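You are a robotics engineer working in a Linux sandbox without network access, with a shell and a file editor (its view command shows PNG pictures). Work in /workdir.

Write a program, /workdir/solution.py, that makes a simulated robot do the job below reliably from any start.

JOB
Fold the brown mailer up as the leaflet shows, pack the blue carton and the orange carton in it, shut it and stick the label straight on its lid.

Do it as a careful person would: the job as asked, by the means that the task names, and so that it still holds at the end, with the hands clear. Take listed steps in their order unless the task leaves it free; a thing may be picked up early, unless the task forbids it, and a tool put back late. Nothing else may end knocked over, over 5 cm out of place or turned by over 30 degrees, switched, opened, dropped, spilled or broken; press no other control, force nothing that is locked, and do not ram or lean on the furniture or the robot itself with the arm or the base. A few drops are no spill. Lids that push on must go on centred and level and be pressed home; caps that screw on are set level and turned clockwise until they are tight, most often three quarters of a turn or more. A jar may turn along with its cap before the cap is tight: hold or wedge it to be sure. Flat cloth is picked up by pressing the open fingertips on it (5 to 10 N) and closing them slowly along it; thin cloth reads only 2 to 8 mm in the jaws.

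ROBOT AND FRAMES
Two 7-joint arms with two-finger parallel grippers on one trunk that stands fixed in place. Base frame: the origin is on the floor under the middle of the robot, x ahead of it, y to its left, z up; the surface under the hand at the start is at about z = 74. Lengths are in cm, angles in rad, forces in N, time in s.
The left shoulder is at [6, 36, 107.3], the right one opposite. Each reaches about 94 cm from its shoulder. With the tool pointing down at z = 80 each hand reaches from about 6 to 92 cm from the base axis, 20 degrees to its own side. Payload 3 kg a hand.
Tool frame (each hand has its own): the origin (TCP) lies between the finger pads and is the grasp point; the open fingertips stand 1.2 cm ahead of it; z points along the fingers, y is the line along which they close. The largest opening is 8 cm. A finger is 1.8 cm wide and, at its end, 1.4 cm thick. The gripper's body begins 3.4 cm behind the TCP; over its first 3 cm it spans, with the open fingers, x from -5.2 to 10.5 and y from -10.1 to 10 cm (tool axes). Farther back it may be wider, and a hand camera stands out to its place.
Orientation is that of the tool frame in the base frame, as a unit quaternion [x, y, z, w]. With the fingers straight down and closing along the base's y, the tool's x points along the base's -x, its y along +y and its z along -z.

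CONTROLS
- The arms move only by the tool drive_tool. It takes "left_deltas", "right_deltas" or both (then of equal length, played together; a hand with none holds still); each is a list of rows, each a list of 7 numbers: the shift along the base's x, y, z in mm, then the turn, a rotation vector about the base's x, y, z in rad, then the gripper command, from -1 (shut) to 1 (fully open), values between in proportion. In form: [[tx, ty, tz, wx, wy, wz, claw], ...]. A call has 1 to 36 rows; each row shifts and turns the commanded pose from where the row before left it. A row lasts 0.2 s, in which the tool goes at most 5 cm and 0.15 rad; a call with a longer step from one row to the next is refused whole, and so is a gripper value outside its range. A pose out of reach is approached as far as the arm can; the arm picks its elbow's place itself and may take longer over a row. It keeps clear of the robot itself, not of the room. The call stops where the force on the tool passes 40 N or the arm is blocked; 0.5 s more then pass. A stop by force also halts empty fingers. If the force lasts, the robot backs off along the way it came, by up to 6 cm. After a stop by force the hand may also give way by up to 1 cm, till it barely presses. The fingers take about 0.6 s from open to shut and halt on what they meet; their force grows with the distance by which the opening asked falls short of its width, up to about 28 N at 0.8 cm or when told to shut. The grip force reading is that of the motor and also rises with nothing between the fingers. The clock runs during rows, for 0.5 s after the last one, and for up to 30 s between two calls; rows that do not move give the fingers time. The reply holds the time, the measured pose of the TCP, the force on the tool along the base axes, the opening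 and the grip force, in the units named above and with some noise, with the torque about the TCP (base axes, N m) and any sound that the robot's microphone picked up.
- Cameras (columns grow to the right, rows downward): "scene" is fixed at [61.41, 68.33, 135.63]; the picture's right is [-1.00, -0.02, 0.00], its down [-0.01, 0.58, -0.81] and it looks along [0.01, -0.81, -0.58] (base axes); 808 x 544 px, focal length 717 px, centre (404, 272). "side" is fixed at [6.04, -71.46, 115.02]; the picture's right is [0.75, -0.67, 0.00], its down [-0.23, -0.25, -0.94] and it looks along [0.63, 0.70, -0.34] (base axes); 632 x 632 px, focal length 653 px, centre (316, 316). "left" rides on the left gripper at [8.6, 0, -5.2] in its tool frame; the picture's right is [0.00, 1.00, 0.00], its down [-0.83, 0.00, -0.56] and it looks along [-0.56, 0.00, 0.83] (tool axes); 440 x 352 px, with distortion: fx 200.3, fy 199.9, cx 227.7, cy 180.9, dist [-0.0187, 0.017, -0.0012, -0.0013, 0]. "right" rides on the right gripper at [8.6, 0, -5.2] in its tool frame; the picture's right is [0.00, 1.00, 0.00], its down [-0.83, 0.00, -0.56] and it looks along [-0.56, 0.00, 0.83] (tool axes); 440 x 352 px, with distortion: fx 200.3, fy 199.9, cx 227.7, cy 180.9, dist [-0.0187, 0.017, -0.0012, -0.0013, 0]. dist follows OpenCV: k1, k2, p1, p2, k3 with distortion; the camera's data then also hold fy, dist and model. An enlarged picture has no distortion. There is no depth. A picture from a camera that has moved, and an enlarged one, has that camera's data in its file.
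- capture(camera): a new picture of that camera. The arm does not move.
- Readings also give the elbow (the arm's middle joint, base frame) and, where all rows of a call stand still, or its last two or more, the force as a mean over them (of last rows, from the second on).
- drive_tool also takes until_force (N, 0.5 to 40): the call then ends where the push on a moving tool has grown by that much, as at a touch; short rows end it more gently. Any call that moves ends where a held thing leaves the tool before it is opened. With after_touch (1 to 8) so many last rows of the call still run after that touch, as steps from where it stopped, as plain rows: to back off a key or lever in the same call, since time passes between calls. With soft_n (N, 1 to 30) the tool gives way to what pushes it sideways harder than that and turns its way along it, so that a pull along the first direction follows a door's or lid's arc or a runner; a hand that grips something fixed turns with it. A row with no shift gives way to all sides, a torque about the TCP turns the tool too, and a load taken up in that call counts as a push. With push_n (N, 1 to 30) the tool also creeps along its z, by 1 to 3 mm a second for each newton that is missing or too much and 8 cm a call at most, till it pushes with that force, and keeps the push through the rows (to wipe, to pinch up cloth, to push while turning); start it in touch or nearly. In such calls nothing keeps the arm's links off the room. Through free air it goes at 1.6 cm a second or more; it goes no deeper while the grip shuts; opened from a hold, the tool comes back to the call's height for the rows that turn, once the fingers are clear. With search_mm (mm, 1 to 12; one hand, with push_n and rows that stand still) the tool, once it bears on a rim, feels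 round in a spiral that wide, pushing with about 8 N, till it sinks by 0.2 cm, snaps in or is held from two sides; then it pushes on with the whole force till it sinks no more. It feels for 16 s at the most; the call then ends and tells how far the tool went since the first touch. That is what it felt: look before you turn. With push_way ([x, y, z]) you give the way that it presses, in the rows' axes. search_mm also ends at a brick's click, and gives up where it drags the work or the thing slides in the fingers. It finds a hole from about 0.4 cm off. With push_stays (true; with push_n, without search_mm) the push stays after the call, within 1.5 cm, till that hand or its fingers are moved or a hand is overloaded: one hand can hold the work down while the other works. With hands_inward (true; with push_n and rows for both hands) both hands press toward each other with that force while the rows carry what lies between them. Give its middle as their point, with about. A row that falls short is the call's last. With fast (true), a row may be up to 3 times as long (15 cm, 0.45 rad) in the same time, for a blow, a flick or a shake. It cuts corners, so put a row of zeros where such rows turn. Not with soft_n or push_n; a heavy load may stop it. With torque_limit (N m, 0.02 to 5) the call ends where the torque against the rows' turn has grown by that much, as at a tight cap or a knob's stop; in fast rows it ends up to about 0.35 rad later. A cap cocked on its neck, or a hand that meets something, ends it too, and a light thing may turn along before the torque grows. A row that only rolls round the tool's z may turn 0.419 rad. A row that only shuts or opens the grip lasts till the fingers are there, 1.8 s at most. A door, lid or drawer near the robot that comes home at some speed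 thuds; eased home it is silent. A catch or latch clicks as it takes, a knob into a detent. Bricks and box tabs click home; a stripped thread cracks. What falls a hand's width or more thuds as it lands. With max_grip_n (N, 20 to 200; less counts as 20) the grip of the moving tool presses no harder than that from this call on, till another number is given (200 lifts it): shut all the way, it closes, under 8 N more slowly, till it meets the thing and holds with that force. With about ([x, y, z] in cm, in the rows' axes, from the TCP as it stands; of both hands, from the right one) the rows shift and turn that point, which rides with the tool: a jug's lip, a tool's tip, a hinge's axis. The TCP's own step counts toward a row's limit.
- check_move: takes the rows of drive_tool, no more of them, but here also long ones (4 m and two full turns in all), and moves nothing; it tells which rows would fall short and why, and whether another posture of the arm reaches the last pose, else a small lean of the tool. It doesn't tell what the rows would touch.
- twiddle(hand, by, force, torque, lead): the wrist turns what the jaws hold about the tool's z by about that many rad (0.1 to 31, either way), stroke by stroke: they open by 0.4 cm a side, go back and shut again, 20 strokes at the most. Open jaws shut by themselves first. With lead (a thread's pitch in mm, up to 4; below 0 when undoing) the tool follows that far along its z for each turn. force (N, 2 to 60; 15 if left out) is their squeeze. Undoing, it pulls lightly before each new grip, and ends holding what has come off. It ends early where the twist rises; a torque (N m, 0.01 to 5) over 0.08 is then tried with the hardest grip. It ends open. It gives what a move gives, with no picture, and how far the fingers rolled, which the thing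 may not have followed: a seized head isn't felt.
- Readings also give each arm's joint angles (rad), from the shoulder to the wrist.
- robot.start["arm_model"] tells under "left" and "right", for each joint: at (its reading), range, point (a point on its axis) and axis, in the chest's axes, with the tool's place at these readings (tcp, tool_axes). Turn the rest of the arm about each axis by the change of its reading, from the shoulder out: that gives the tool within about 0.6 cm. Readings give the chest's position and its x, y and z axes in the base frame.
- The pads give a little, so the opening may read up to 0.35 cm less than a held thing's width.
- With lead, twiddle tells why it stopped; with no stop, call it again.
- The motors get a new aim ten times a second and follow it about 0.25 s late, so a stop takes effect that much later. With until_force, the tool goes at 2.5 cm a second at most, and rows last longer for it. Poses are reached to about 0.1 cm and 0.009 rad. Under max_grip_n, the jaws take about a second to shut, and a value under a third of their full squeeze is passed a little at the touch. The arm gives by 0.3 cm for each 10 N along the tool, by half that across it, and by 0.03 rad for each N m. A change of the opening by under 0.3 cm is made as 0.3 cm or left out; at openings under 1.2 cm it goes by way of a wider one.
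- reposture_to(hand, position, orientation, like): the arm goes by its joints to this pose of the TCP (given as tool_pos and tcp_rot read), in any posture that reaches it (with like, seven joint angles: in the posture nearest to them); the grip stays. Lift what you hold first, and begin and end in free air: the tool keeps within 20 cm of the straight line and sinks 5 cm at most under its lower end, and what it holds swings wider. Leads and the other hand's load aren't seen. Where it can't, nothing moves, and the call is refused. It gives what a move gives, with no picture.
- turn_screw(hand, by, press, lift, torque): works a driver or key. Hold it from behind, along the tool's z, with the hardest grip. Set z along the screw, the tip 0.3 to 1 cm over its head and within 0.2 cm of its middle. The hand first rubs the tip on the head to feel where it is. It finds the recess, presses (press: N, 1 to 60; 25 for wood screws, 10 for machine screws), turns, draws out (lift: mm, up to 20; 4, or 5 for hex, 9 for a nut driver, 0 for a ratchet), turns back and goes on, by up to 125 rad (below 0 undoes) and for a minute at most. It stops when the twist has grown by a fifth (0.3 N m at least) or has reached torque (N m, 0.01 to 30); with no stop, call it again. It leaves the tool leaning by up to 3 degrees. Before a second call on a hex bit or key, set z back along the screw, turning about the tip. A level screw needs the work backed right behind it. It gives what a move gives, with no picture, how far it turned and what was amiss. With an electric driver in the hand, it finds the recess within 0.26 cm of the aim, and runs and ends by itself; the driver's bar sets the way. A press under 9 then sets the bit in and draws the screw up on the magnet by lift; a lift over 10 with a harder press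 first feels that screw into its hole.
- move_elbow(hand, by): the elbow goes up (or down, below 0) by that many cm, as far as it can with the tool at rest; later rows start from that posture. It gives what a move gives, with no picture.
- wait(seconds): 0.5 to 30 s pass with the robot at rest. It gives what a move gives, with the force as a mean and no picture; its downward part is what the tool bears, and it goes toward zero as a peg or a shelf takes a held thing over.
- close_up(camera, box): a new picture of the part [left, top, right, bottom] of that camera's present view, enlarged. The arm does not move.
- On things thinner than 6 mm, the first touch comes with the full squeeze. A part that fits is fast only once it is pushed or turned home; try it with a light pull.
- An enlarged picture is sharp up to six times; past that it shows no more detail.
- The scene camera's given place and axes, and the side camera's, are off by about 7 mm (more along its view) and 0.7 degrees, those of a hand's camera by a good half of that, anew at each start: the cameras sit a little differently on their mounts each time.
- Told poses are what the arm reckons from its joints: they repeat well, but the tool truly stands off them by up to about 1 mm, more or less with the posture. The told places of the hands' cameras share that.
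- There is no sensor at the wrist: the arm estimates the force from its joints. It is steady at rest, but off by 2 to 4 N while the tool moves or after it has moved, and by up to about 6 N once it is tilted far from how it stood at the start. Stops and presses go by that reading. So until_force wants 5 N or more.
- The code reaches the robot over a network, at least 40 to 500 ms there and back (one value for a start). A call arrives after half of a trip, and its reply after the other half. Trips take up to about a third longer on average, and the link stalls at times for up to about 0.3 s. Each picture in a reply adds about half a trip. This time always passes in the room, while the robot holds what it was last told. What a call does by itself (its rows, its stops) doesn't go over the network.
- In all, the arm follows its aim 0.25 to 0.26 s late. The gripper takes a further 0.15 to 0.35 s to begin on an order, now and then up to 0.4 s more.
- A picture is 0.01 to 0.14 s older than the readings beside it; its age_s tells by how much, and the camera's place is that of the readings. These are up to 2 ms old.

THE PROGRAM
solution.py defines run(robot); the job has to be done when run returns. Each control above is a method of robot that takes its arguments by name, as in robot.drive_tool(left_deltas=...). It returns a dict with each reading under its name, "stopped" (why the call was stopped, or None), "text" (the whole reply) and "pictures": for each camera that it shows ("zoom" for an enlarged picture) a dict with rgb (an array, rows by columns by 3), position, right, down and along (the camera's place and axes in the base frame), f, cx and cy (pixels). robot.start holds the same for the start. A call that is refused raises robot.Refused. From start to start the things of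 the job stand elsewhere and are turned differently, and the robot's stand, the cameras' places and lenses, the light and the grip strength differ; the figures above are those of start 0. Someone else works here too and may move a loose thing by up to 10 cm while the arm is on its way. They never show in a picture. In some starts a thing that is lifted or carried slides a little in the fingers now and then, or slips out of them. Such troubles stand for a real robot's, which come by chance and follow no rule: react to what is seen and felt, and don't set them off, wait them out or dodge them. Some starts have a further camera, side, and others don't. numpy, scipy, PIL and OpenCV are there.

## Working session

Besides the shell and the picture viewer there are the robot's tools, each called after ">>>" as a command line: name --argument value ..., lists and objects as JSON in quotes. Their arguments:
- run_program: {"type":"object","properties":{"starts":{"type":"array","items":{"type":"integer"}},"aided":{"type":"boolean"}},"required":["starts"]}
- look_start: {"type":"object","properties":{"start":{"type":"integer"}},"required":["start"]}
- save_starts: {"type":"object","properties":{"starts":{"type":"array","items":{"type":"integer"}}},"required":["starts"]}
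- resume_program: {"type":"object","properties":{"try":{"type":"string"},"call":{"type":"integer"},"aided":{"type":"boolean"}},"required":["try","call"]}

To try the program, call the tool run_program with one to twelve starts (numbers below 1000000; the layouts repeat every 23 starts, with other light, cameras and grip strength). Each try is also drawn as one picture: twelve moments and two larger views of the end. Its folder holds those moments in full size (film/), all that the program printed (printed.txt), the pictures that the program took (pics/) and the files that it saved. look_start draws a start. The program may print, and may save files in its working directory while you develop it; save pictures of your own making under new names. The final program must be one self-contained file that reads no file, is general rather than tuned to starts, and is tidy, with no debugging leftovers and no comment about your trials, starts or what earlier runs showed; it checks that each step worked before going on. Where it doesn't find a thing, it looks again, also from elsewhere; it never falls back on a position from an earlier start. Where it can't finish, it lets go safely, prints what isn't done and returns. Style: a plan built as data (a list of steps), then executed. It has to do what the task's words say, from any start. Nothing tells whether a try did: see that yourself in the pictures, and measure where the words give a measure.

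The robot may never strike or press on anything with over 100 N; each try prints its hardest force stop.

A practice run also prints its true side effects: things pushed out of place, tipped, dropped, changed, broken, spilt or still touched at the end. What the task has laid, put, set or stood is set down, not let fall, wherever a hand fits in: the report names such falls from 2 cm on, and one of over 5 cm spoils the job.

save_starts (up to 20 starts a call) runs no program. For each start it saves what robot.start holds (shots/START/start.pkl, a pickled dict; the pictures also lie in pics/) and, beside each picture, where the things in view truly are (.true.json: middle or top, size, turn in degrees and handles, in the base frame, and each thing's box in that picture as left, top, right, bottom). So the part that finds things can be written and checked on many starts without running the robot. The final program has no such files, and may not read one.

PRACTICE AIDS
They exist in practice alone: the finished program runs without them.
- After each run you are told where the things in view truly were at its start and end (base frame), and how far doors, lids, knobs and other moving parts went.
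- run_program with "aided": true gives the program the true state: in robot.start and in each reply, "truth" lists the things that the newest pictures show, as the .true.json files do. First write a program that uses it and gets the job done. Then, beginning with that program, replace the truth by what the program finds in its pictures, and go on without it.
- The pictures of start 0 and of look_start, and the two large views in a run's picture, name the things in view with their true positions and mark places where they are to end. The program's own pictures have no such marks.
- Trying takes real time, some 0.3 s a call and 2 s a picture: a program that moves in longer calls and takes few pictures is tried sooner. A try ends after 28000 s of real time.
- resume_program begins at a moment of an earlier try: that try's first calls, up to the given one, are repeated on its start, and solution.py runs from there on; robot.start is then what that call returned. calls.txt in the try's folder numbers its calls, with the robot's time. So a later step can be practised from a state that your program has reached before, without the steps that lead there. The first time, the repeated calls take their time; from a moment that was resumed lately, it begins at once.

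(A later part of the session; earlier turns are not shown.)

```bash
cd /workdir && sed -n 1,330p src/p8.py
```

```text
# ---------------------------------------------------------------- the job

TABLE_HEIGHT = 74.0
HOME_X = 63.0
CARTON_SLOTS = {"blue": -4.0, "orange": 2.5}
LABEL_X = 3.0
SQUARE_ENOUGH = 62  # the least fold at which an ear or a wing is out of the way
SIDE_CREASES = ("outer", "top", "inner")
CURLING = ((46, 87), (50, 96), (53, 106), (55, 117))  # folds of the lid and its tuck flap, till that clears the front wall


class Job:
    """What is known of the things on the table, and the actions that fold and pack the mailer."""

    def __init__(self, robot):
        self.robot, self.arms = robot, Arms(robot)
        self.mounts, self.views, self.overviews = {}, [], 0
        self.box, self.cartons, self.label, self.pressed = {}, {}, None, False
        self.table = self.obstacles = self.keep_out = None
        self.places, self.clicks_before, self.swivels = {}, {}, cycle((0, -1))
        self.parked, self.creased, self.locked, self.packed = set(), set(), set(), set()

    # ------------------------------------------------ moving in the mailer's frame

    def move(self, hand, way, other_way=None, **options):
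        """Move one hand, or both, through right-hand poses of the mailer's frame."""
        frame, ways = Frame(**self.box), {hand: way, OTHER[hand]: other_way}
        self.arms.move({hand: [frame.pose(pose.on(hand)) for pose in way]
                        for hand, way in ways.items() if way}, **options)

    def here(self, hand):
        return Frame(**self.box).local_pose(self.arms.aim[hand]).on(hand)

    def go_home(self):
        """Both hands go up, out and to where their cameras see the mailer."""
        middle = Frame(**self.box).point(SPIN_CENTRE)[1] if self.box else 0
        frame, ways = Frame(HOME_X, np.clip(middle, -26, 10), TABLE_HEIGHT, FACING), {}
        for hand in HANDS:
            now = frame.local_pose(self.arms.aim[hand]).on(hand)
            raised = now.level(max(now.at[2], 14))
            ways[hand] = [frame.pose(pose.on(hand))
                          for pose in (raised, raised.shifted(x=max(20 - raised.at[0], 0)), HOME)]
        try:
            self.arms.move(ways, dwell=0.2)
        except Trouble:
            self.let_go()
            for hand in HANDS:
                self.arms.reposture(hand, ways[hand][-1])
            self.arms.move({hand: way[-1:] for hand, way in ways.items()}, dwell=0.2)
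        for hand in HANDS:
            self.arms.settle(hand)
            self.arms.square_elbow(hand)

    def let_go(self):
        """Lower a held carton, open the fingers and draw each low hand back, last the one that holds the card down."""
        for hand, force in list(self.arms.pushes.items()):
            with suppress(Trouble):
                self.arms.press(hand, force, 1)
        self.arms.settle("right")
        if self.holds_carton():
            self.arms.feel("right", self.arms.aim["right"].level(TABLE_HEIGHT + 1), 2.5)
        for hand in sorted(HANDS, key=self.arms.pushes.__contains__):
            self.arms.settle(hand)
            now = self.arms.pose(hand)
            if now.at[2] < TABLE_HEIGHT + 18:
                gap = min(now.gap + 1.5, 8) if now.gap > 0.15 else 0
                with suppress(Trouble):
                    self.arms.move({hand: [now.opened(gap)]}, dwell=0.6)
                    self.arms.move({hand: [Pose(now.at - 8 * now.rot.apply(Z), now.rot, gap)]}, 8)
                self.arms.settle(hand)

    def hold_down(self, hand, pose, force=16):
        self.confirm(hand)
        self.land(hand, pose, force)

    def land(self, hand, pose, force):
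        """Land the open fingertips on the card and keep it pressed to the table."""
        self.move(hand, [pose.shifted(z=0.6)], speed=8)
        self.arms.feel(hand, Frame(**self.box).pose(pose.shifted(z=-0.6).on(hand)))
        self.arms.press(hand, force, 1)

    def take_wall(self, hand, grip, other_way=None):
        """Come from above and in front, and shut the fingers on the front wall."""
        before = grip.shifted(y=-2).opened(6)
        self.move(hand, [before.shifted(x=8, z=12), before.shifted(z=7)], other_way)
        self.confirm(hand)
        self.move(hand, [before, grip.opened(2)], speed=10)
        self.move(hand, [grip], dwell=0.2)
        if not 0.08 < self.arms.pose(hand).gap < 0.7:
            raise Trouble("the front wall is not between the fingers")

    def leave_wall(self, hand):
        grip = self.here(hand).opened(2)
        self.move(hand, [grip], dwell=0.4)
        self.move(hand, [grip.shifted(y=-0.3, z=3.2), grip.shifted(y=-2, z=7)], speed=12)

    # ------------------------------------------------ looking

    def capture(self, camera):
        self.arms.call(self.robot.capture, camera=camera)
        return View(camera, self.arms.reading["pictures"][camera], self.mounts.get(camera, np.zeros(6)))

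    def overview(self):
        """Pictures of the whole table from several places, each time from new ones."""
        views = [self.capture("scene")]
        sway = (0, 8, -8)[self.overviews % 3]
        self.overviews += 1
        for x, y, z, yaw, lean in ((48, 26, 35, 0, 0), (60, 28, 33, 45, 0), (63, 21, 32, 100, 12)):
            self.arms.move({hand: [Pose(vec(x + sway / 2, sway - 5 - s * y, TABLE_HEIGHT + z),
                                        attitude(s * yaw, 0, s * lean), 8)] for hand, s in SIGN.items()},
                           dwell=0.2)
            views += [self.capture(hand) for hand in HANDS]
        return views

    def survey(self):
        """Find the things, the table and what is in the way, and choose where to work."""
        views = self.overview()
        self.box = find_mailer(views, dict(z=TABLE_HEIGHT, yaw=0), 180)
        self.go_home()
        views += [self.capture(hand) for hand in HANDS]
        self.calibrate(views)
        self.table, edge = find_table(views, TABLE_HEIGHT)
        around = self.table & (room_left(footprint(mailer_solids(self.box))) > 1.5)
        self.cartons = {colour: find_carton(views, colour, TABLE_HEIGHT, around) for colour in CARTON_SLOTS}
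        self.label = find_label(views, TABLE_HEIGHT, around)
        cartons = footprint([block(*CARTON)(carton)[0] for carton in self.cartons.values()])
        hidden = around & (from_above(views, "table", TABLE_HEIGHT) == 0) & (room_left(cartons) > 2.5)
        self.obstacles = (ndimage.binary_opening(hidden, iterations=2)
                          | footprint(block(*LABEL, 0)(self.label) + feeder_top(self.label)))
        site, bench, self.keep_out = choose_sites(self.box, edge, self.table, self.obstacles, self.cartons)
        self.places = dict(edge=site, bench=bench, packing=bench, closing=closing_place(site, bench, self.obstacles))

    def calibrate(self, views):
        """Fit the flat mailer, and with it the cameras' mounts, to the pictures."""
        fit, match = fit_outline(views, [view.mask("card") for view in views], mailer_solids, self.box,
                                 dict(x=2, y=2, yaw=4) | mount_errors(views, 0.4), (14, 10, 6, 4, 3, 2, 2))
        if match < 0.5:
            raise Trouble("the mailer's outline is not as expected")
        self.box = {name: fit[name] for name in self.box}
        for view in views:
            view.mount = self.mounts[view.camera] = view.mount + [fit[view.camera, i] for i in range(6)]

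    def look(self):
        """Measure the mailer's place and folds; if it is not found, search the table and look again."""
        loose, fits = [name for name in PANELS if name in self.box and name not in self.locked], []
        for least in (0.52, 0.45, 0.35):
            self.go_home()
            self.views = [self.capture(hand) for hand in HANDS]
            fits.append(track_mailer(self.views, self.box, loose))
            box, match = max(fits, key=lambda fit: fit[1])
            if match > least:
                self.box = box
                return self.note_locks()
            with suppress(Trouble):
                self.box = find_mailer(self.overview(), self.box, 80 if loose else 180, ~self.obstacles)
        raise Trouble("the mailer does not look as it should")

    def note_locks(self):
        """A locked side no longer moves, and with two of them neither do the front and back walls."""
        sides = [side for side in HANDS if self.side_is_locked(side)]
        self.locked = {f"{side} {name}" for side in sides for name in (*SIDE_CREASES, "front ear", "back ear")}
        self.locked |= {"front", "back"} if len(sides) == 2 else set()
        self.box.update(dict.fromkeys(self.locked, 90))

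    def confirm(self, *hands):
        """Make sure, just before a touch, that the mailer is still where it was."""
        box, match = fit_mailer([self.capture(hand) for hand in hands], self.box, ())
        if match < 0.25 or not is_near(box, self.box, 0.9, 0.9, 4):
            raise Trouble("the mailer has moved")

    def is_at(self, place, along=2.2, across=4, turned=8):
        return is_near(self.box, self.places[place], along, across, turned)

    # ------------------------------------------------ cartons

    def room(self):
        return room_left(self.obstacles | raised_panels(self.box))

    def make_room(self, carton):
        """Draw the mailer aside if the carton lies too close to its walls for the hand."""
        if (raised_panels(self.box) & (np.linalg.norm(GRID - [carton["x"], carton["y"]], axis=2) < 11)).any():
            self.places["packing"] = dict(self.places["bench"], y=self.box["y"] + 11)
            self.go_home()
            self.carry("packing")
            self.look()

    def pick(self, colour):
        """Take the carton, looking at it from close above until it is seen to stay; returns the grip."""
        for _ in range(4):
            before = self.cartons[colour]
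            self.make_room(before)
            above = Frame(**before).pose(carton_grip(before, self.room())).opened(8).shifted(z=10)
            self.arms.move({"right": [above.level(self.arms.aim["right"].at[2]), above]}, dwell=0.2)
            carton = self.cartons[colour] = self.find_again(colour)
            if math.hypot(carton["x"] - before["x"], carton["y"] - before["y"]) < 2:
                grip = carton_grip(carton, self.room())
                self.grasp(Frame(**carton).pose(grip), 2.4)
                return grip
            self.arms.move({"right": [self.arms.aim["right"].level(TABLE_HEIGHT + HOME.at[2])]})
        raise Trouble("the carton does not stay in one place")

    def pick_inside(self, colour, grip):
        """Take hold again of a carton that has slipped into the mailer."""
        self.move("right", [grip.shifted(y=-2).level(z).opened(8) for z in (20, 13)], dwell=0.2)
        x, _, _ = find_packed([self.capture("right")], colour, self.box)
        grip = grip.shifted(x=np.clip(x, -3, 3) - grip.at[0])
        self.move("right", [grip.level(8).opened(grip.gap + 1.8)])
        self.grasp(Frame(**self.box).pose(grip), 1.8)

    def grasp(self, pose, play):
        wide, tight = pose.opened(min(pose.gap + play, 8)), pose.opened(pose.gap - 0.8)
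        self.arms.move({"right": [wide.shifted(z=1.8)]}, 12)
        if self.arms.feel("right", wide, 2.5):
            raise Trouble("a finger has landed on the carton")
        self.arms.move({"right": [tight]}, dwell=0.4)
        self.arms.move({"right": [tight.shifted(z=1.5)]}, 10)
        self.check_carton_held()

    def find_again(self, colour):
        """Where the carton is now, seen from the right hand or else in an overview."""
        around = self.table & ~self.obstacles & ~footprint(mailer_solids(self.box))
        try:
            return find_carton([self.capture("right")], colour, TABLE_HEIGHT, around)
        except Trouble:
            self.go_home()
            carton = find_carton(self.overview(), colour, TABLE_HEIGHT, around)
            self.go_home()
            return carton

    def holds_carton(self):
        return self.arms.pose("right").gap > max(self.arms.aim["right"].gap + 0.3, CARTON[0] - 0.5)

    def check_carton_held(self):
        if not self.holds_carton():
            raise Trouble("the carton is not in the fingers")

    def set_down(self, pose):
        self.check_carton_held()
        self.arms.move({"right": [pose.shifted(z=1.2)]}, 8)
        self.check_carton_held()
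        self.arms.feel("right", pose.shifted(z=-0.8))
        landed = self.arms.aim["right"].opened(min(pose.gap + 1.5, 8))
        self.arms.move({"right": [landed]}, dwell=0.4)
        self.arms.move({"right": [landed.shifted(z=2.5)]}, 10)

    def out_of_the_way(self, colour):
        return colour in self.parked or lies_clear(self.cartons[colour], self.keep_out)

    def park(self, colour, grip=None):
        """Put the carton on the nearest free spot that the work does not need."""
        grip, room = grip or self.pick(colour), self.room()
        held = self.arms.aim["right"].shifted(z=1.5)
        place, _ = parking_place(colour, self.cartons, self.keep_out, self.table, room)
        goals = [Frame(**dict(place, yaw=place["yaw"] + turn)).pose(grip).opened(held.gap) for turn in (0, 180)]
        goal = max(goals, key=lambda goal: min(comfort("right", goal, room), 1) - (goal.rot * held.rot.inv()).magnitude() / 9)
        self.arms.move({"right": [held, goal.shifted(z=3)]})
        self.check_carton_held()
        self.cartons[colour] = place
        self.set_down(goal)
        self.parked.add(colour)

    def is_inside(self, colour):
        return area_seen(self.views, colour, self.box, rectangle(-7.5, 7.5, -5, 5), CARD + CARTON[2]) > 5

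    def is_packed(self, colour):
        return colour in self.packed and self.is_inside(colour)

    def fetch(self, colour, goal):
        """Carry the carton low round the lid, then over the side wall to above its goal."""
        grip = self.pick(colour)
        if grip.at[2] < 2 or grip.gap > CARTON[0]:
            self.park(colour, grip)
            raise Trouble("the carton had to be laid out better first")
        held = self.here("right").level(4.8)
        x, y, z = held.at
        self.move("right", [held, held._replace(at=vec(max(x, 25), min(y, 13), z)), goal._replace(at=vec(25, -3, z))])
        self.check_carton_held()
        self.confirm("left")
        self.move("right", [goal._replace(at=vec(20, -2, 8.7)), goal.shifted(y=-1.2).level(8.7), goal.level(7)])

    def pack(self, colour):
        """Lower the carton in where the fingers have room, and push it on to its place."""
        slot = CARTON_SLOTS[colour]
        goal = Pose(vec(np.clip(slot, -2.5, 2.5), -0.2, 2 + CARD), stance(), CARTON[0] - 0.8)
        if self.is_inside(colour):
            self.pick_inside(colour, goal.opened(CARTON[0]))
        else:
            self.fetch(colour, goal)
        self.set_down(Frame(**self.box).pose(goal))
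        self.packed.add(colour)
        if slot < goal.at[0]:
            pusher = goal.opened(0).shifted(x=4.3, z=0.2)
            self.move("right", [pusher.shifted(z=2.5), pusher, pusher.shifted(x=slot + 3.65 - pusher.at[0]),
                                pusher.shifted(x=-1.5)], speed=8)
        self.move("right", [self.here("right").level(8), goal.shifted(y=-2).level(14).opened(8)])

    # ------------------------------------------------ the folds

    def slide(self):
        """Cage the flat mailer between two fingertips and slide it toward the table's edge."""
        cage, route = choose_slide(self.box, self.places["edge"], room_left(self.obstacles))

        def poses(states, slack):
            holds = {hand: in_nook(states, *hold, slack) for hand, hold in cage.items()}
            return {hand: [hold._replace(at=at) for at in hold.at] for hand, hold in holds.items()}

        for hand in set(HANDS) - set(cage):
            self.arms.move({hand: [Pose(vec(45, -40 * SIGN[hand], TABLE_HEIGHT + 32), attitude(45 * SIGN[hand]), 8)]})
        self.arms.move({hand: [pose.shifted(z=17), pose.shifted(z=9)] for hand, (pose,) in poses(route[:1], 0.9).items()})
        self.confirm(*cage)
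        landing = poses([self.box], 0.9)
        self.arms.move({hand: [pose.shifted(z=0.55)] for hand, (pose,) in landing.items()}, 12)
        rises = {}
        for hand, (pose,) in landing.items():
            self.arms.feel(hand, pose.shifted(z=-0.55), 0.6)
            rises[hand] = max(self.arms.pose(hand).at[2] - pose.at[2], 0.04) + SOLE_CLEARANCE
            self.arms.move({hand: [pose.shifted(z=rises[hand])]})
        if max(rises.values()) > 0.8 * CARD + SOLE_CLEARANCE:
            raise Trouble("a finger has landed on the mailer")
        self.arms.move({hand: [pose.shifted(z=rises[hand]) for pose in way + poses(route[-1:], 0.7)[hand]]
                        for hand, way in poses(route, 0.2).items()}, 8)
        self.box.update(route[-1])

    def fold_front(self):
        """Fold the overhanging front wall well past upright, so that it springs back to upright."""
        hand, fold = "right" if self.box["y"] > 0 else "left", self.box.get("front", 0)
        rest, start = on_card(1.5, 1.5, stance(180, back=26)), ramp(fold - 12)
        self.move(hand, [start.shifted(10, -6, 16), start.shifted(0, -6, 10)],
                  [rest.shifted(10, 0, 14), rest.shifted(z=5)])
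```

```bash
cd /workdir && sed -n 330,624p src/p8.py
```

```text
                  [rest.shifted(10, 0, 14), rest.shifted(z=5)])
        self.hold_down(OTHER[hand], rest, 20)
        self.move(hand, [start.shifted(y=-4), start], speed=15)
        self.box.update({"front": 85, "left front ear": -15, "right front ear": -15})
        self.move(hand, [*map(ramp, steps(fold, 140, 10))], speed=3)
        self.arms.press(hand, 24, 7)
        self.creased.add("front")
        self.arms.ease_off(hand, 1.5)
        self.move(hand, [self.here(hand).shifted(0, -1.5, 1.5), ramp(80).shifted(0, -3, 6)], speed=12)
        self.arms.ease_off(OTHER[hand])

    def raise_back(self):
        """Tilt the mailer by its front wall, get a finger under the lid, and raise the back wall."""
        grip, start = wall_grip(3, self.box["front"]), behind_lid(26)
        self.take_wall("left", grip, [Pose(vec(25, 14, 16), stance(), 0), start.shifted(7, 0, 4)])
        self.move("left", [grip.turned(about(Y, tilt), 20 * X) for tilt in (6, 12, 17)],
                  [start.shifted(x=6)], speed=8, dwell=0.4)
        self.box.update({"back": 42, "lid": 5, "left wing": 0, "right wing": 5})
        self.move("right", [start], speed=8)
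        resting = grip.turned(about(X, 13), vec(0, -FLOOR_EDGE, -0.2))
        self.move("left", [resting], speed=5, dwell=0.2)
        self.move("left", [resting.opened(3)], dwell=0.4)
        self.move("left", [resting.opened(3).shifted(y=-1.5).level(10), ON_FLOOR.shifted(z=9)], speed=15)
        self.move("left", [ON_FLOOR.shifted(z=2.2)], speed=10)
        self.arms.feel("left", Frame(**self.box).pose(ON_FLOOR.shifted(z=-0.6).on("left")))
        self.arms.press("left", 16, 1.4)
        self.move("right", [*map(behind_lid, steps(26, 92, 9))], speed=10, dwell=2)
        self.move("right", [*map(behind_lid, steps(92, 36, 10)), behind_lid(34).shifted(x=8)], speed=12)
        self.arms.ease_off("left")

    def fold_back(self):
        """Bend the back wall over by the lid and press it down, so that it springs back to upright."""
        first = max(self.box["back"] + self.box.get("lid", 0) / 2 - 14, 28)
        start = behind_lid(first)
        self.move("left", [ON_FLAP.shifted(z=10), ON_FLAP.shifted(z=5)],
                  [Pose(vec(26, 12, 18), stance(), 0), start.shifted(9, 0, 2)])
        self.hold_down("left", ON_FLAP, 20)
        self.box.update({"back": 86, "left back ear": -15, "right back ear": -15})
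        self.move("right", [start.shifted(x=5), *map(behind_lid, steps(first, 145, 8))], speed=9)
        self.move("right", [*map(over_back_wall, (143, 151, 160))], speed=3, dwell=7)
        self.creased.add("back")
        self.move("right", [over_back_wall(140), *map(behind_lid, steps(130, 68, 10)), behind_lid(66).shifted(9, 0, 2)],
                  speed=12)
        self.arms.ease_off("left")

    def carry(self, place):
        """Draw the mailer to one of its places by the front wall."""
        hand, grip = "right" if self.box["y"] > -17 else "left", wall_grip(3, self.box["front"])
        self.take_wall(hand, grip)
        self.move(hand, [grip.shifted(z=0.3)], speed=5)
        self.box.update(self.places[place])
        self.move(hand, [grip.shifted(z=0.3), grip], speed=10, spin=20)
        self.leave_wall(hand)

    def fold_ears(self, hand):
        """Sweep this side's ears inward, well past square, while the other hand holds its flap."""
        self.arms.reposture(hand, self.arms.aim[hand], swivel=1)
        self.move(OTHER[hand], [ON_FLAP.shifted(z=10), ON_FLAP.shifted(z=5)])
        self.hold_down(OTHER[hand], ON_FLAP)
        if self.box[f"{hand} back ear"] <= SQUARE_ENOUGH:
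            self.sweep_back_ear(hand)
        self.sweep_front_ear(hand)
        self.arms.ease_off(OTHER[hand])

    def sweep_back_ear(self, hand):
        if self.box["back"] > 81:
            self.nudge_lid(hand, -1, 25)
        self.box.update({"back": 79, f"{hand} back ear": 86})
        ear = partial(on_ear, 1, wall=79)
        start, rest = ear(-30), ear(78)
        self.move(hand, [start.shifted(5, 0, 14), start.shifted(4, 0, 7)])
        self.move(hand, [start.shifted(x=4), start.shifted(x=2), start], speed=12)
        self.move(hand, [*map(ear, steps(-12.5, 150, 12.5))], speed=6, dwell=5)
        self.move(hand, [*map(ear, steps(150, 78, 18)), rest.shifted(0, -0.5, 2), rest.shifted(1, -1.5, 7)], speed=12)

    def sweep_front_ear(self, hand):
        self.box[f"{hand} front ear"] = 86
        ear = partial(on_ear, -1, wall=np.clip(self.box["front"], 78, 88))
        start = ear(-28)
        self.move(hand, [start.shifted(0, -1, 8), start.shifted(y=-1), start])
        self.move(hand, [*map(ear, steps(-28, 145, 12))], speed=7, dwell=5)
        self.move(hand, [*map(ear, steps(145, 70, 18)), ear(70).shifted(z=8)], speed=12)

    def side_turn(self, hand):
        """How far the side flap's three creases are folded in all."""
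        return sum(self.box.get(f"{hand} {name}", 0) for name in SIDE_CREASES)

    def has_clicked(self, hand):
        return self.arms.clicks > self.clicks_before.get(hand, math.inf)

    def side_is_locked(self, hand):
        return self.has_clicked(hand) and self.side_turn(hand) > 240

    def fold_side(self, hand):
        """Fold the side flap over the ears, roll its inner wall down and lock it."""
        outer, turn = self.box.get(f"{hand} outer", 0), self.side_turn(hand)
        self.take_wall(OTHER[hand], SIDE_GRIP)
        if turn < 240:
            self.clicks_before[hand] = self.arms.clicks
            if self.side_is_locked(OTHER[hand]) or self.box.get("lid", 0) > 2:
                self.nudge_lid(hand, -1, 38)
            else:
                self.nudge_lid(hand, 1, 20)
        self.box.update({f"{hand} {name}": 90 for name in SIDE_CREASES})
        if turn < 100:
            self.hook_flap(hand, (outer + turn) / 2)
        if turn < 240:
            start = flap_roll(80)
            self.move(hand, [start.shifted(4, 0, 4), start.shifted(4, 0, -1.2), start.shifted(-2, 0, -0.5),
                             *map(flap_roll, steps(115, 150, 12))], speed=12)
            self.move(hand, [flap_roll(turn) for turn in steps(150, 240, 7)], speed=5)
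        else:
            self.move(hand, [astride_side(8.3, 0, 4).level(12), astride_side(8.3, 0, 4)], speed=12)
        self.lock_side(hand)

    def nudge_lid(self, hand, way, lean):
        """Push the lid forward, which rights the back wall, or backward, out of a flap's way."""
        start = lid_nudge(way, -20).shifted(y=3 * way)
        self.move(hand, [start.shifted(10, 0, 4), start.shifted(8, 0, 2), start])
        self.move(hand, [lid_nudge(way, angle) for angle in steps(-20, lean, 12)], speed=8, dwell=2)
        self.move(hand, [lid_nudge(way, angle) for angle in steps(lean, -15, 18)]
                  + [lid_nudge(way, -15).shifted(10, 0, 2)], speed=14)

    def hook_flap(self, hand, first):
        """Tilt the mailer to get a finger under the side flap, and bend the flap over the ears."""
        tilt, pivot = max(14 - first, 0), 9 if self.side_is_locked(OTHER[hand]) else 20

        def finger(turn, angle):
            return flap_hook(turn).turned(about(Y, -angle), -pivot * X)

        def holder(angle):
            return SIDE_GRIP.turned(about(Y, angle), pivot * X)

        start = finger(first, tilt)
        self.move(hand, [start.shifted(4, 0, 7), start.shifted(4, 0, 2)])
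        self.move(hand, [start.shifted(4, 0, -0.5)], [holder(angle) for angle in steps(0, tilt, 5)], speed=8, dwell=0.4)
        self.move(hand, [start.shifted(z=-0.5), start], speed=8)
        shares = steps(0, 1, 0.15)[1:]
        self.move(hand, [finger(first + 55 * share, tilt * (1 - share)) for share in shares],
                  [holder(tilt * (1 - share)) for share in shares], speed=6)
        self.move(hand, [flap_hook(turn) for turn in steps(first + 55, 190, 11)], speed=7, dwell=2)
        self.move(hand, [*map(flap_hook, steps(190, 100, 18)), flap_hook(100).shifted(2, 0, 3.5)], speed=12)

    def lock_side(self, hand):
        """Press the doubled wall's tabs home; if they do not click, again with the back wall righted."""
        holder = OTHER[hand]
        self.press_side(hand)
        if not self.has_clicked(hand):
            self.leave_wall(holder)
            start = lid_nudge(1, -20).shifted(y=3)
            self.move(holder, [start.shifted(9, -8, 4), start.shifted(8, 0, 2), start])
            self.move(holder, [lid_nudge(1, angle) for angle in steps(-20, 14, 12)], speed=6)
            self.press_side(hand)
            self.move(holder, [lid_nudge(1, -15), lid_nudge(1, -15).shifted(10, 0, 2)], speed=12)
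        self.move(hand, [self.here(hand).opened(7)], dwell=0.6)
        self.move(hand, [astride_side(8.5, 0, 7).level(10)], speed=12)
        if self.here(holder).at[2] < 6:
            self.leave_wall(holder)

    def press_side(self, hand):
        """Squeeze the doubled wall while rocking it, then press it down with the palm, at last with a loose grip."""
        self.move(hand, [astride_side(8.05, -2, 2.3)], speed=3, dwell=0.2)
        with suppress(Trouble):
            self.move(hand, [astride_side(8.2, 3, 1.2), astride_side(8.4, 7, 0.5), astride_side(8.5, 12, 0.3),
                             astride_side(8.5, 0, 0.3)], speed=1, spin=9)
        for gap in (0.7, 1.4):
            self.move(hand, [astride_side(8.5, 0, gap)], speed=3, spin=20, dwell=0.4)
            self.arms.press(hand, 28, 2.4)
            self.arms.ease_off(hand, 0.7)
            if not self.has_clicked(hand):
                break

    def fold_wing(self, hand):
        """Sweep the wing forward and squeeze it against the lid."""
        start = on_wing(-25)
        self.take_wall(OTHER[hand], wall_grip(3),
                       [Pose(vec(27, 6, 22), stance(0, 20), 7), start.shifted(8, 0, 6)])
        self.box[f"{hand} wing"] = 85
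        self.move(hand, [start.shifted(x=4), start], speed=12)
        self.move(hand, [on_wing(fold) for fold in steps(0, 135, 15)], speed=8)
        self.move(hand, [wing_squeeze(3.6), wing_squeeze(1.9)], speed=5, dwell=1.6)
        self.move(hand, [on_wing(130), on_wing(100), on_wing(70), on_wing(70).shifted(x=3)], speed=10)
        self.move(hand, [self.here(hand).shifted(x=10)], speed=15)
        self.leave_wall(OTHER[hand])

    def kink_tuck(self):
        """Take the tuck flap deep between the fingers and bend it forward."""
        fold = self.box.get("tuck", 0)
        start = tuck_grip(self.box.get("lid", 0), fold)
        self.move("left", [start.opened(8).shifted(x=10, z=7), start.opened(8).shifted(z=7)])
        self.confirm("left")
        self.box.update(lid=0, tuck=25)
        self.move("left", [start.opened(8)], speed=8)
        self.move("left", [start], dwell=0.2)
        self.move("left", [tuck_grip(-2, angle).shifted(z=-0.3) for angle in steps(fold, 52, 9)],
                  speed=4, spin=20, dwell=2)
        self.move("left", [tuck_grip(-2, 40), tuck_grip(-2, 28)], speed=6)
        self.move("left", [tuck_grip(-2, 28).opened(8)], dwell=0.6)
        self.move("left", [tuck_grip(-2, 28).opened(8).shifted(y=-1.5, z=7)], speed=12)

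    def fold_tuck(self):
        """Fold the kinked tuck flap down with the palm."""
        fold = self.box["tuck"]
        start = on_tuck_edge(self.box.get("lid", 0), fold).shifted(z=0.6)
        self.move("left", [start.shifted(x=10, z=6), start.shifted(z=6)])
        self.confirm("left")
        self.box.update(lid=2, tuck=48)
        self.move("left", [start], speed=8)
        self.move("left", [on_tuck_edge(4, angle) for angle in steps(fold + 10, 90, 9)], speed=3, dwell=1.6)
        self.move("left", [*(on_tuck_edge(4, angle) for angle in (75, 60, 45)), on_tuck_edge(4, 45).shifted(z=7)],
                  speed=10)

    def shut_lid(self):
        """Curl the tuck flap under the lid, against a backstop, and steer it in behind the front wall."""
        way, beside = lid_lowering(self.box["lid"], self.box["tuck"]), BACKSTOP.shifted(1, 1.4, 0)
        self.move("left", [way[0].shifted(8, 0.5, 5), way[0].shifted(0, 0.5, 4.2)],
                  [Pose(vec(26, 10, 18), stance(0, 20), 0), beside.shifted(7, 0, 3), beside])
        self.confirm("left")
        self.box.update(lid=85, tuck=94)
        self.move("left", way, [beside] * (len(way) - 6) + [BACKSTOP], speed=6)
        self.move("left", [steer(*mark) for mark in CURLING], speed=3.5, dwell=1)
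        self.move("left", [*(steer(lid, CURLING[-1][1]) for lid in (60, 64, 68, 72)), steer(72.5, 104)], speed=2.5)
        self.move("left", [lid_push(lid) for lid in (72, 76, 80, 85, 89)], speed=5)
        self.move("left", [lid_push(89).level(12)], [beside, beside.shifted(9, 0, 6)], speed=10)

    def press_lid(self):
        """Press the tucked-in lid home near its front edge."""
        thumb = Pose(vec(-1, -3.5, 6.65), stance(90), 0)
        self.move("left", [thumb.level(12)])
        self.confirm("left")
        self.box.update(lid=90, tuck=90)
        self.move("left", [thumb], speed=6, dwell=2)
        self.creased.add("lid")

    # ------------------------------------------------ the label

    def label_is_on(self):
        return all(area_seen([view], "white", self.box, rectangle(-1, 7, -5, 5), LID_HINGE[2]) > 22
                   for view in self.views)

    def see_label(self):
        """Look at the feeder from close above; tells whether the label lies on it."""
        above = Pose(vec(-2, -3, 14), about(X, 14) * stance(-90), 8)
        self.arms.move({"left": [Frame(**self.label).pose(above)]}, dwell=0.4)
        label = find_label_near(self.capture("left"), self.label)
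        self.label = label or self.label
        return label is not None

    def take_label(self):
        """Pinch the label's overhanging end and peel it off its feeder."""
        if not self.see_label():
            self.go_home()
            self.label = find_label(self.overview(), TABLE_HEIGHT, self.table & ~raised_panels(self.box))
            self.go_home()
            if not self.see_label():
                raise Trouble("there is no label on the feeder")
        self.arms.reposture("left", self.arms.aim["left"], next(self.swivels))
        frame, before, pinched = Frame(**self.label), label_pinch(-12), label_pinch(58, shut=True)
        for way, speed in (([before.shifted(y=-5, z=8), before.shifted(y=-5)], 22), ([before], 5),
                           ([*map(label_pinch, steps(10, 58, 8))], 1), ([pinched], 2)):
            self.arms.move({"left": [*map(frame.pose, way)]}, speed, dwell=0.2)
        self.arms.kept_shut = "left"
        self.arms.move({"left": [frame.pose(pinched.shifted(y=y, z=z)) for y, z in ((-0.4, 2.5), (-1.4, 5.5), (-3.4, 8.5))]}, 3)
        if self.see_label():
            self.arms.kept_shut = None
            raise Trouble("the label is still on its feeder")

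    def lay_label(self):
        """Lay the label from its free end, hold that end down and let go."""
        if not self.arms.kept_shut:
            self.take_label()
        start, laid = label_laying(0, -LABEL_X), label_laying(1, -LABEL_X)
        hold = dab(LABEL_X, 2.7, about(Z, 46) * stance(90, out=54))
        self.move("left", [Pose(vec(0, -3, 21), stance(90), 0), start.shifted(z=6)], [hold.shifted(16, 6, 10)])
        self.confirm("left", "right")
        self.move("left", [start.shifted(z=1)], speed=8)
        self.move("left", [start, laid], speed=3)
        self.move("right", [hold.shifted(6, 4, 4), hold.shifted(1, 1, 1)])
        self.move("right", [hold.shifted(z=0.4), hold.shifted(z=-0.25)], speed=2, dwell=0.6)
        opened, self.arms.kept_shut = laid.shifted(0, 0.55, 0.45).opened(1.4), None
        self.move("left", [opened], speed=2, dwell=0.6)
        self.move("left", [opened.shifted(y=-4)], speed=2)
        self.move("left", [opened.shifted(0, -8, 5), HOME.opened(0)], speed=15)
        self.move("right", [hold.shifted(z=1.5), hold.shifted(6, 4, 6)], speed=10)

    def press_label(self):
        """Dab the label down all over."""
        spots = [dab(LABEL_X + x, y) for x, y in ((0, 0), (-1.3, -2.2), (1.3, -2.2), (1.3, 2.2), (-1.3, 2.2))]
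        self.move("right", [spots[0].shifted(z=9)])
        self.confirm("right")
        for spot in spots:
            self.move("right", [spot.shifted(z=0.8)], speed=10)
            self.arms.feel("right", Frame(**self.box).pose(spot.shifted(z=-0.5)))
            self.arms.ease_off("right", 1.2)
        self.pressed = True
```

>>> run_program --starts '[424,425,426,427,428,429,430,431,432,433,434,435]'

```text
start 424: the program ran to its end; ended at 795 s after 395 calls; force stops 2, the hardest at 40 N; side effects: none; picture: runs/100_start424/film.png
truly, at the start (base frame, cm): brown mailer middle [65.1, 1.3, 74.1], turned 53.0 degrees; blue carton middle [61.7, -25.5, 75.1], turned 168.0 degrees; brown mailer inside top [64.8, 1.5, 74.3], turned 53.0 degrees; orange carton middle [75.8, -23.2, 75.1], turned -102.0 degrees; label middle [85.3, 29.4, 81.5], turned -62.0 degrees; brown mailer right lid wing middle [58.0, 18.6, 74.1], turned to 0.0 degrees (shut 90.0, open 0.0); brown mailer tuck flap middle [46.3, 15.3, 74.1], turned to -0.0 degrees (shut 90.0, open 0.0); brown mailer lid middle [52.3, 10.8, 74.1], turned to -0.0 degrees (shut 90.0, open 0.0); brown mailer right back ear middle [65.3, 14.7, 74.1], turned to 0.0 degrees (shut 90.0, open 0.0); brown mailer back wall middle [58.7, 6.1, 74.1], turned to -0.0 degrees (shut 90.0, open 0.0); brown mailer left inner wall middle [54.7, -12.7, 74.1], turned to 0.0 degrees (shut 90.0, open 0.0); brown mailer left lid wing middle [46.5, 3.2, 74.1], turned to 0.0 degrees (shut 90.0, open 0.0); brown mailer left wall top middle [56.5, -10.3, 74.1], turned to 0.0 degrees (shut 90.0, open 0.0); brown mailer right outer wall middle [72.0, 10.5, 74.1], turned to -0.0 degrees (shut 90.0, open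 0.0); brown mailer left front ear middle [65.0, -12.1, 74.1], turned to -0.0 degrees (shut 90.0, open 0.0); brown mailer right wall top middle [73.8, 12.9, 74.1], turned to 0.0 degrees (shut 90.0, open 0.0)
truly, at the end (base frame, cm): brown mailer middle [56.9, 10.0, 74.1], turned -91.0 degrees; blue carton middle [56.5, 14.6, 75.4], turned 89.0 degrees; brown mailer inside top [57.3, 10.0, 74.3], turned -91.0 degrees; orange carton middle [56.3, 7.6, 75.4], turned -92.0 degrees; label middle [57.0, 6.7, 79.4], turned -91.0 degrees; brown mailer left wall top middle [57.0, 18.5, 79.5], turned to 89.7 degrees (shut 90.0, open 0.0); brown mailer right wall top middle [56.7, 1.5, 79.5], turned to 90.1 degrees (shut 90.0, open 0.0); brown mailer right back ear middle [59.7, 1.5, 76.6], turned to 89.5 degrees (shut 90.0, open 0.0); brown mailer left back ear middle [60.0, 18.5, 76.6], turned to 89.5 degrees (shut 90.0, open 0.0); brown mailer left outer wall middle [57.0, 18.9, 76.8], turned to 89.5 degrees (shut 90.0, open 0.0); brown mailer right outer wall middle [56.7, 1.2, 76.8], turned to 89.5 degrees (shut 90.0, open 0.0); brown mailer left lid wing middle [57.0, 17.8, 77.3], turned to 88.8 degrees (shut 90.0, open 0.0); brown mailer left inner wall middle [57.0, 18.2, 76.9], turned to 89.5 degrees (shut 90.0, open 0.0); brown mailer right lid wing middle [56.8, 2.3, 77.3], turned to 88.8 degrees (shut 90.0, open 0.0); brown mailer right inner wall middle [56.7, 1.9, 76.8], turned to 89.2 degrees (shut 90.0, open 0.0); brown mailer left front ear middle [53.9, 18.6, 76.7], turned to 89.5 degrees (shut 90.0, open 0.0)
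truly, parts that move: brown mailer right lid wing turns from 90 (shut) to 0 (open) degrees: 0 at the start, -10.3 to 153.6 on the way, 88.8 at the end; brown mailer tuck flap turns from 90 (shut) to 0 (open) degrees: -0 at the start, -0.1 to 109.3 on the way, 88 at the end; brown mailer lid turns from 90 (shut) to 0 (open) degrees: -0 at the start, -20.9 to 91.5 on the way, 91.5 at the end; brown mailer right back ear turns from 90 (shut) to 0 (open) degrees: 0 at the start, -47.9 to 151 on the way, 89.5 at the end; brown mailer back wall turns from 90 (shut) to 0 (open) degrees: -0 at the start, -0.1 to 153.3 on the way, 91 at the end; brown mailer left inner wall turns from 90 (shut) to 0 (open) degrees: 0 at the start, -0.7 to 107.2 on the way, 89.5 at the end; brown mailer left lid wing turns from 90 (shut) to 0 (open) degrees: 0 at the start, 0 to 153.1 on the way, 88.8 at the end; brown mailer left wall top turns from 90 (shut) to 0 (open) degrees: 0 at the start, -0.8 to 99 on the way, 89.7 at the end
Could not pack the blue carton this time: the carton is not in the fingers.
Could not kink the tuck flap this time: stopped in row 18 (left hand): the force on the tool passed its limit at 40 N (the readings are from after the stop); the commanded pose is now the measured one.
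The mailer is folded, packed, shut and labelled.

start 425: the program ran to its end; ended at 782 s after 384 calls; force stops 0; side effects: none; picture: runs/100_start425/film.png
truly, at the start (base frame, cm): brown mailer middle [60.6, 5.9, 74.1], turned 175.0 degrees; blue carton middle [70.0, -29.7, 75.1], turned 98.0 degrees; brown mailer inside top [60.6, 5.5, 74.3], turned 175.0 degrees; orange carton middle [69.1, -42.1, 75.1], turned -95.0 degrees; label middle [71.6, 24.4, 81.5], turned -100.0 degrees; brown mailer front wall middle [61.4, 13.9, 74.1], turned to 0.0 degrees (shut 90.0, open 0.0); brown mailer right front ear middle [50.6, 14.9, 74.1], turned to -0.0 degrees (shut 90.0, open 0.0); label feeder middle [76.1, 23.6, 77.7], turned -100.0 degrees; brown mailer left front ear middle [72.2, 12.8, 74.1], turned to -0.0 degrees (shut 90.0, open 0.0); brown mailer right outer wall middle [49.2, 7.0, 74.1], turned to -0.0 degrees (shut 90.0, open 0.0); brown mailer left outer wall middle [72.1, 4.9, 74.1], turned to -0.0 degrees (shut 90.0, open 0.0); brown mailer right wall top middle [46.2, 7.3, 74.1], turned to -0.0 degrees (shut 90.0, open 0.0); brown mailer left wall top middle [75.0, 4.6, 74.1], turned to 0.0 degrees (shut 90.0, open 0.0); brown mailer back wall middle [59.8, -2.1, 74.1], turned to -0.0 degrees (shut 90.0, open 0.0); brown mailer right inner wall middle [43.3, 7.6, 74.1], turned to -0.0 degrees (shut 90.0, open 0.0); brown mailer right back ear middle [49.1, -0.9, 74.1], turned to 0.0 degrees (shut 90.0, open 0.0)
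truly, at the end (base frame, cm): brown mailer middle [57.2, -5.3, 74.1], turned -90.0 degrees; blue carton middle [57.8, -0.9, 75.4], turned 90.0 degrees; brown mailer inside top [57.6, -5.3, 74.3], turned -90.0 degrees; orange carton middle [57.6, -7.7, 75.4], turned -90.0 degrees; label middle [57.6, -8.3, 79.4], turned -90.0 degrees; label feeder middle [76.0, 23.6, 77.7], turned -100.0 degrees; brown mailer right wall top middle [57.3, -13.8, 79.5], turned to 89.5 degrees (shut 90.0, open 0.0); brown mailer left wall top middle [57.2, 3.3, 79.5], turned to 88.7 degrees (shut 90.0, open 0.0); brown mailer right back ear middle [60.3, -13.7, 76.6], turned to 89.5 degrees (shut 90.0, open 0.0); brown mailer left back ear middle [60.2, 3.3, 76.6], turned to 89.5 degrees (shut 90.0, open 0.0); brown mailer right outer wall middle [57.3, -14.1, 76.8], turned to 89.5 degrees (shut 90.0, open 0.0); brown mailer left outer wall middle [57.1, 3.6, 76.8], turned to 89.5 degrees (shut 90.0, open 0.0); brown mailer right lid wing middle [57.3, -13.0, 77.3], turned to 88.8 degrees (shut 90.0, open 0.0); brown mailer right inner wall middle [57.3, -13.4, 76.9], turned to 89.7 degrees (shut 90.0, open 0.0); brown mailer left lid wing middle [57.2, 2.5, 77.3], turned to 88.8 degrees (shut 90.0, open 0.0); brown mailer left inner wall middle [57.2, 2.9, 76.9], turned to 90.5 degrees (shut 90.0, open 0.0)
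truly, parts that move: brown mailer front wall turns from 90 (shut) to 0 (open) degrees: 0 at the start, -0.9 to 147 on the way, 89.4 at the end; brown mailer right front ear turns from 90 (shut) to 0 (open) degrees: -0 at the start, -28.3 to 150.5 on the way, 89.5 at the end; brown mailer left front ear turns from 90 (shut) to 0 (open) degrees: -0 at the start, -28.3 to 149.4 on the way, 89.5 at the end; brown mailer right outer wall turns from 90 (shut) to 0 (open) degrees: -0 at the start, -0.5 to 90.5 on the way, 89.5 at the end; brown mailer left outer wall turns from 90 (shut) to 0 (open) degrees: -0 at the start, -0.7 to 90.5 on the way, 89.5 at the end; brown mailer right wall top turns from 90 (shut) to 0 (open) degrees: -0 at the start, -0.6 to 98.6 on the way, 89.5 at the end; brown mailer left wall top turns from 90 (shut) to 0 (open) degrees: 0 at the start, -0.5 to 98.4 on the way, 88.7 at the end; brown mailer back wall turns from 90 (shut) to 0 (open) degrees: -0 at the start, -0.4 to 154.3 on the way, 91 at the end
Could not pack the blue carton this time: the carton is not in the fingers.
The mailer is folded, packed, shut and labelled.

start 426: the program ran to its end; ended at 754 s after 366 calls; force stops 0; side effects: none; picture: runs/100_start426/film.png
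truly, at the start (base frame, cm): brown mailer middle [63.2, -8.9, 74.1], turned -123.0 degrees; blue carton middle [63.8, -46.4, 75.1], turned 111.0 degrees; brown mailer inside top [63.6, -9.1, 74.3], turned -123.0 degrees; orange carton middle [82.2, -33.6, 75.1], turned -30.0 degrees; label middle [72.2, 15.6, 81.5], turned -84.0 degrees; brown mailer right inner wall middle [53.8, -23.6, 74.1], turned to 0.0 degrees (shut 90.0, open 0.0); brown mailer right wall top middle [55.4, -21.1, 74.1], turned to 0.0 degrees (shut 90.0, open 0.0); brown mailer right outer wall middle [57.0, -18.6, 74.1], turned to -0.0 degrees (shut 90.0, open 0.0); brown mailer right back ear middle [64.0, -22.3, 74.1], turned to 0.0 degrees (shut 90.0, open 0.0); brown mailer front wall middle [56.5, -4.6, 74.1], turned to 0.0 degrees (shut 90.0, open 0.0); brown mailer left front ear middle [62.5, 4.5, 74.1], turned to -0.0 degrees (shut 90.0, open 0.0); brown mailer right front ear middle [50.7, -13.7, 74.1], turned to -0.0 degrees (shut 90.0, open 0.0); brown mailer right lid wing middle [71.5, -25.7, 74.1], turned to 0.0 degrees (shut 90.0, open 0.0); brown mailer left outer wall middle [69.5, 0.7, 74.1], turned to -0.0 degrees (shut 90.0, open 0.0); brown mailer left wall top middle [71.1, 3.2, 74.1], turned to 0.0 degrees (shut 90.0, open 0.0); brown mailer left inner wall middle [72.7, 5.7, 74.1], turned to 0.0 degrees (shut 90.0, open 0.0)
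truly, at the end (base frame, cm): brown mailer middle [57.4, -5.0, 74.1], turned -90.0 degrees; blue carton middle [57.9, -0.5, 75.4], turned 90.0 degrees; brown mailer inside top [57.8, -5.0, 74.3], turned -90.0 degrees; orange carton middle [57.7, -7.4, 75.4], turned 90.0 degrees; label middle [57.6, -8.1, 79.4], turned -90.0 degrees; label feeder middle [76.7, 16.1, 77.7], turned -84.0 degrees; brown mailer right wall top middle [57.4, -13.5, 79.4], turned to 90.9 degrees (shut 90.0, open 0.0); brown mailer left wall top middle [57.4, 3.6, 79.5], turned to 88.8 degrees (shut 90.0, open 0.0); brown mailer right back ear middle [60.4, -13.5, 76.6], turned to 89.5 degrees (shut 90.0, open 0.0); brown mailer left back ear middle [60.4, 3.6, 76.6], turned to 89.5 degrees (shut 90.0, open 0.0); brown mailer right outer wall middle [57.4, -13.8, 76.8], turned to 89.5 degrees (shut 90.0, open 0.0); brown mailer left outer wall middle [57.4, 3.9, 76.8], turned to 89.5 degrees (shut 90.0, open 0.0); brown mailer right lid wing middle [57.4, -12.7, 77.3], turned to 88.8 degrees (shut 90.0, open 0.0); brown mailer left lid wing middle [57.5, 2.8, 77.3], turned to 88.8 degrees (shut 90.0, open 0.0); brown mailer left inner wall middle [57.4, 3.2, 76.9], turned to 90.4 degrees (shut 90.0, open 0.0); brown mailer right inner wall middle [57.4, -13.1, 76.8], turned to 88.3 degrees (shut 90.0, open 0.0)
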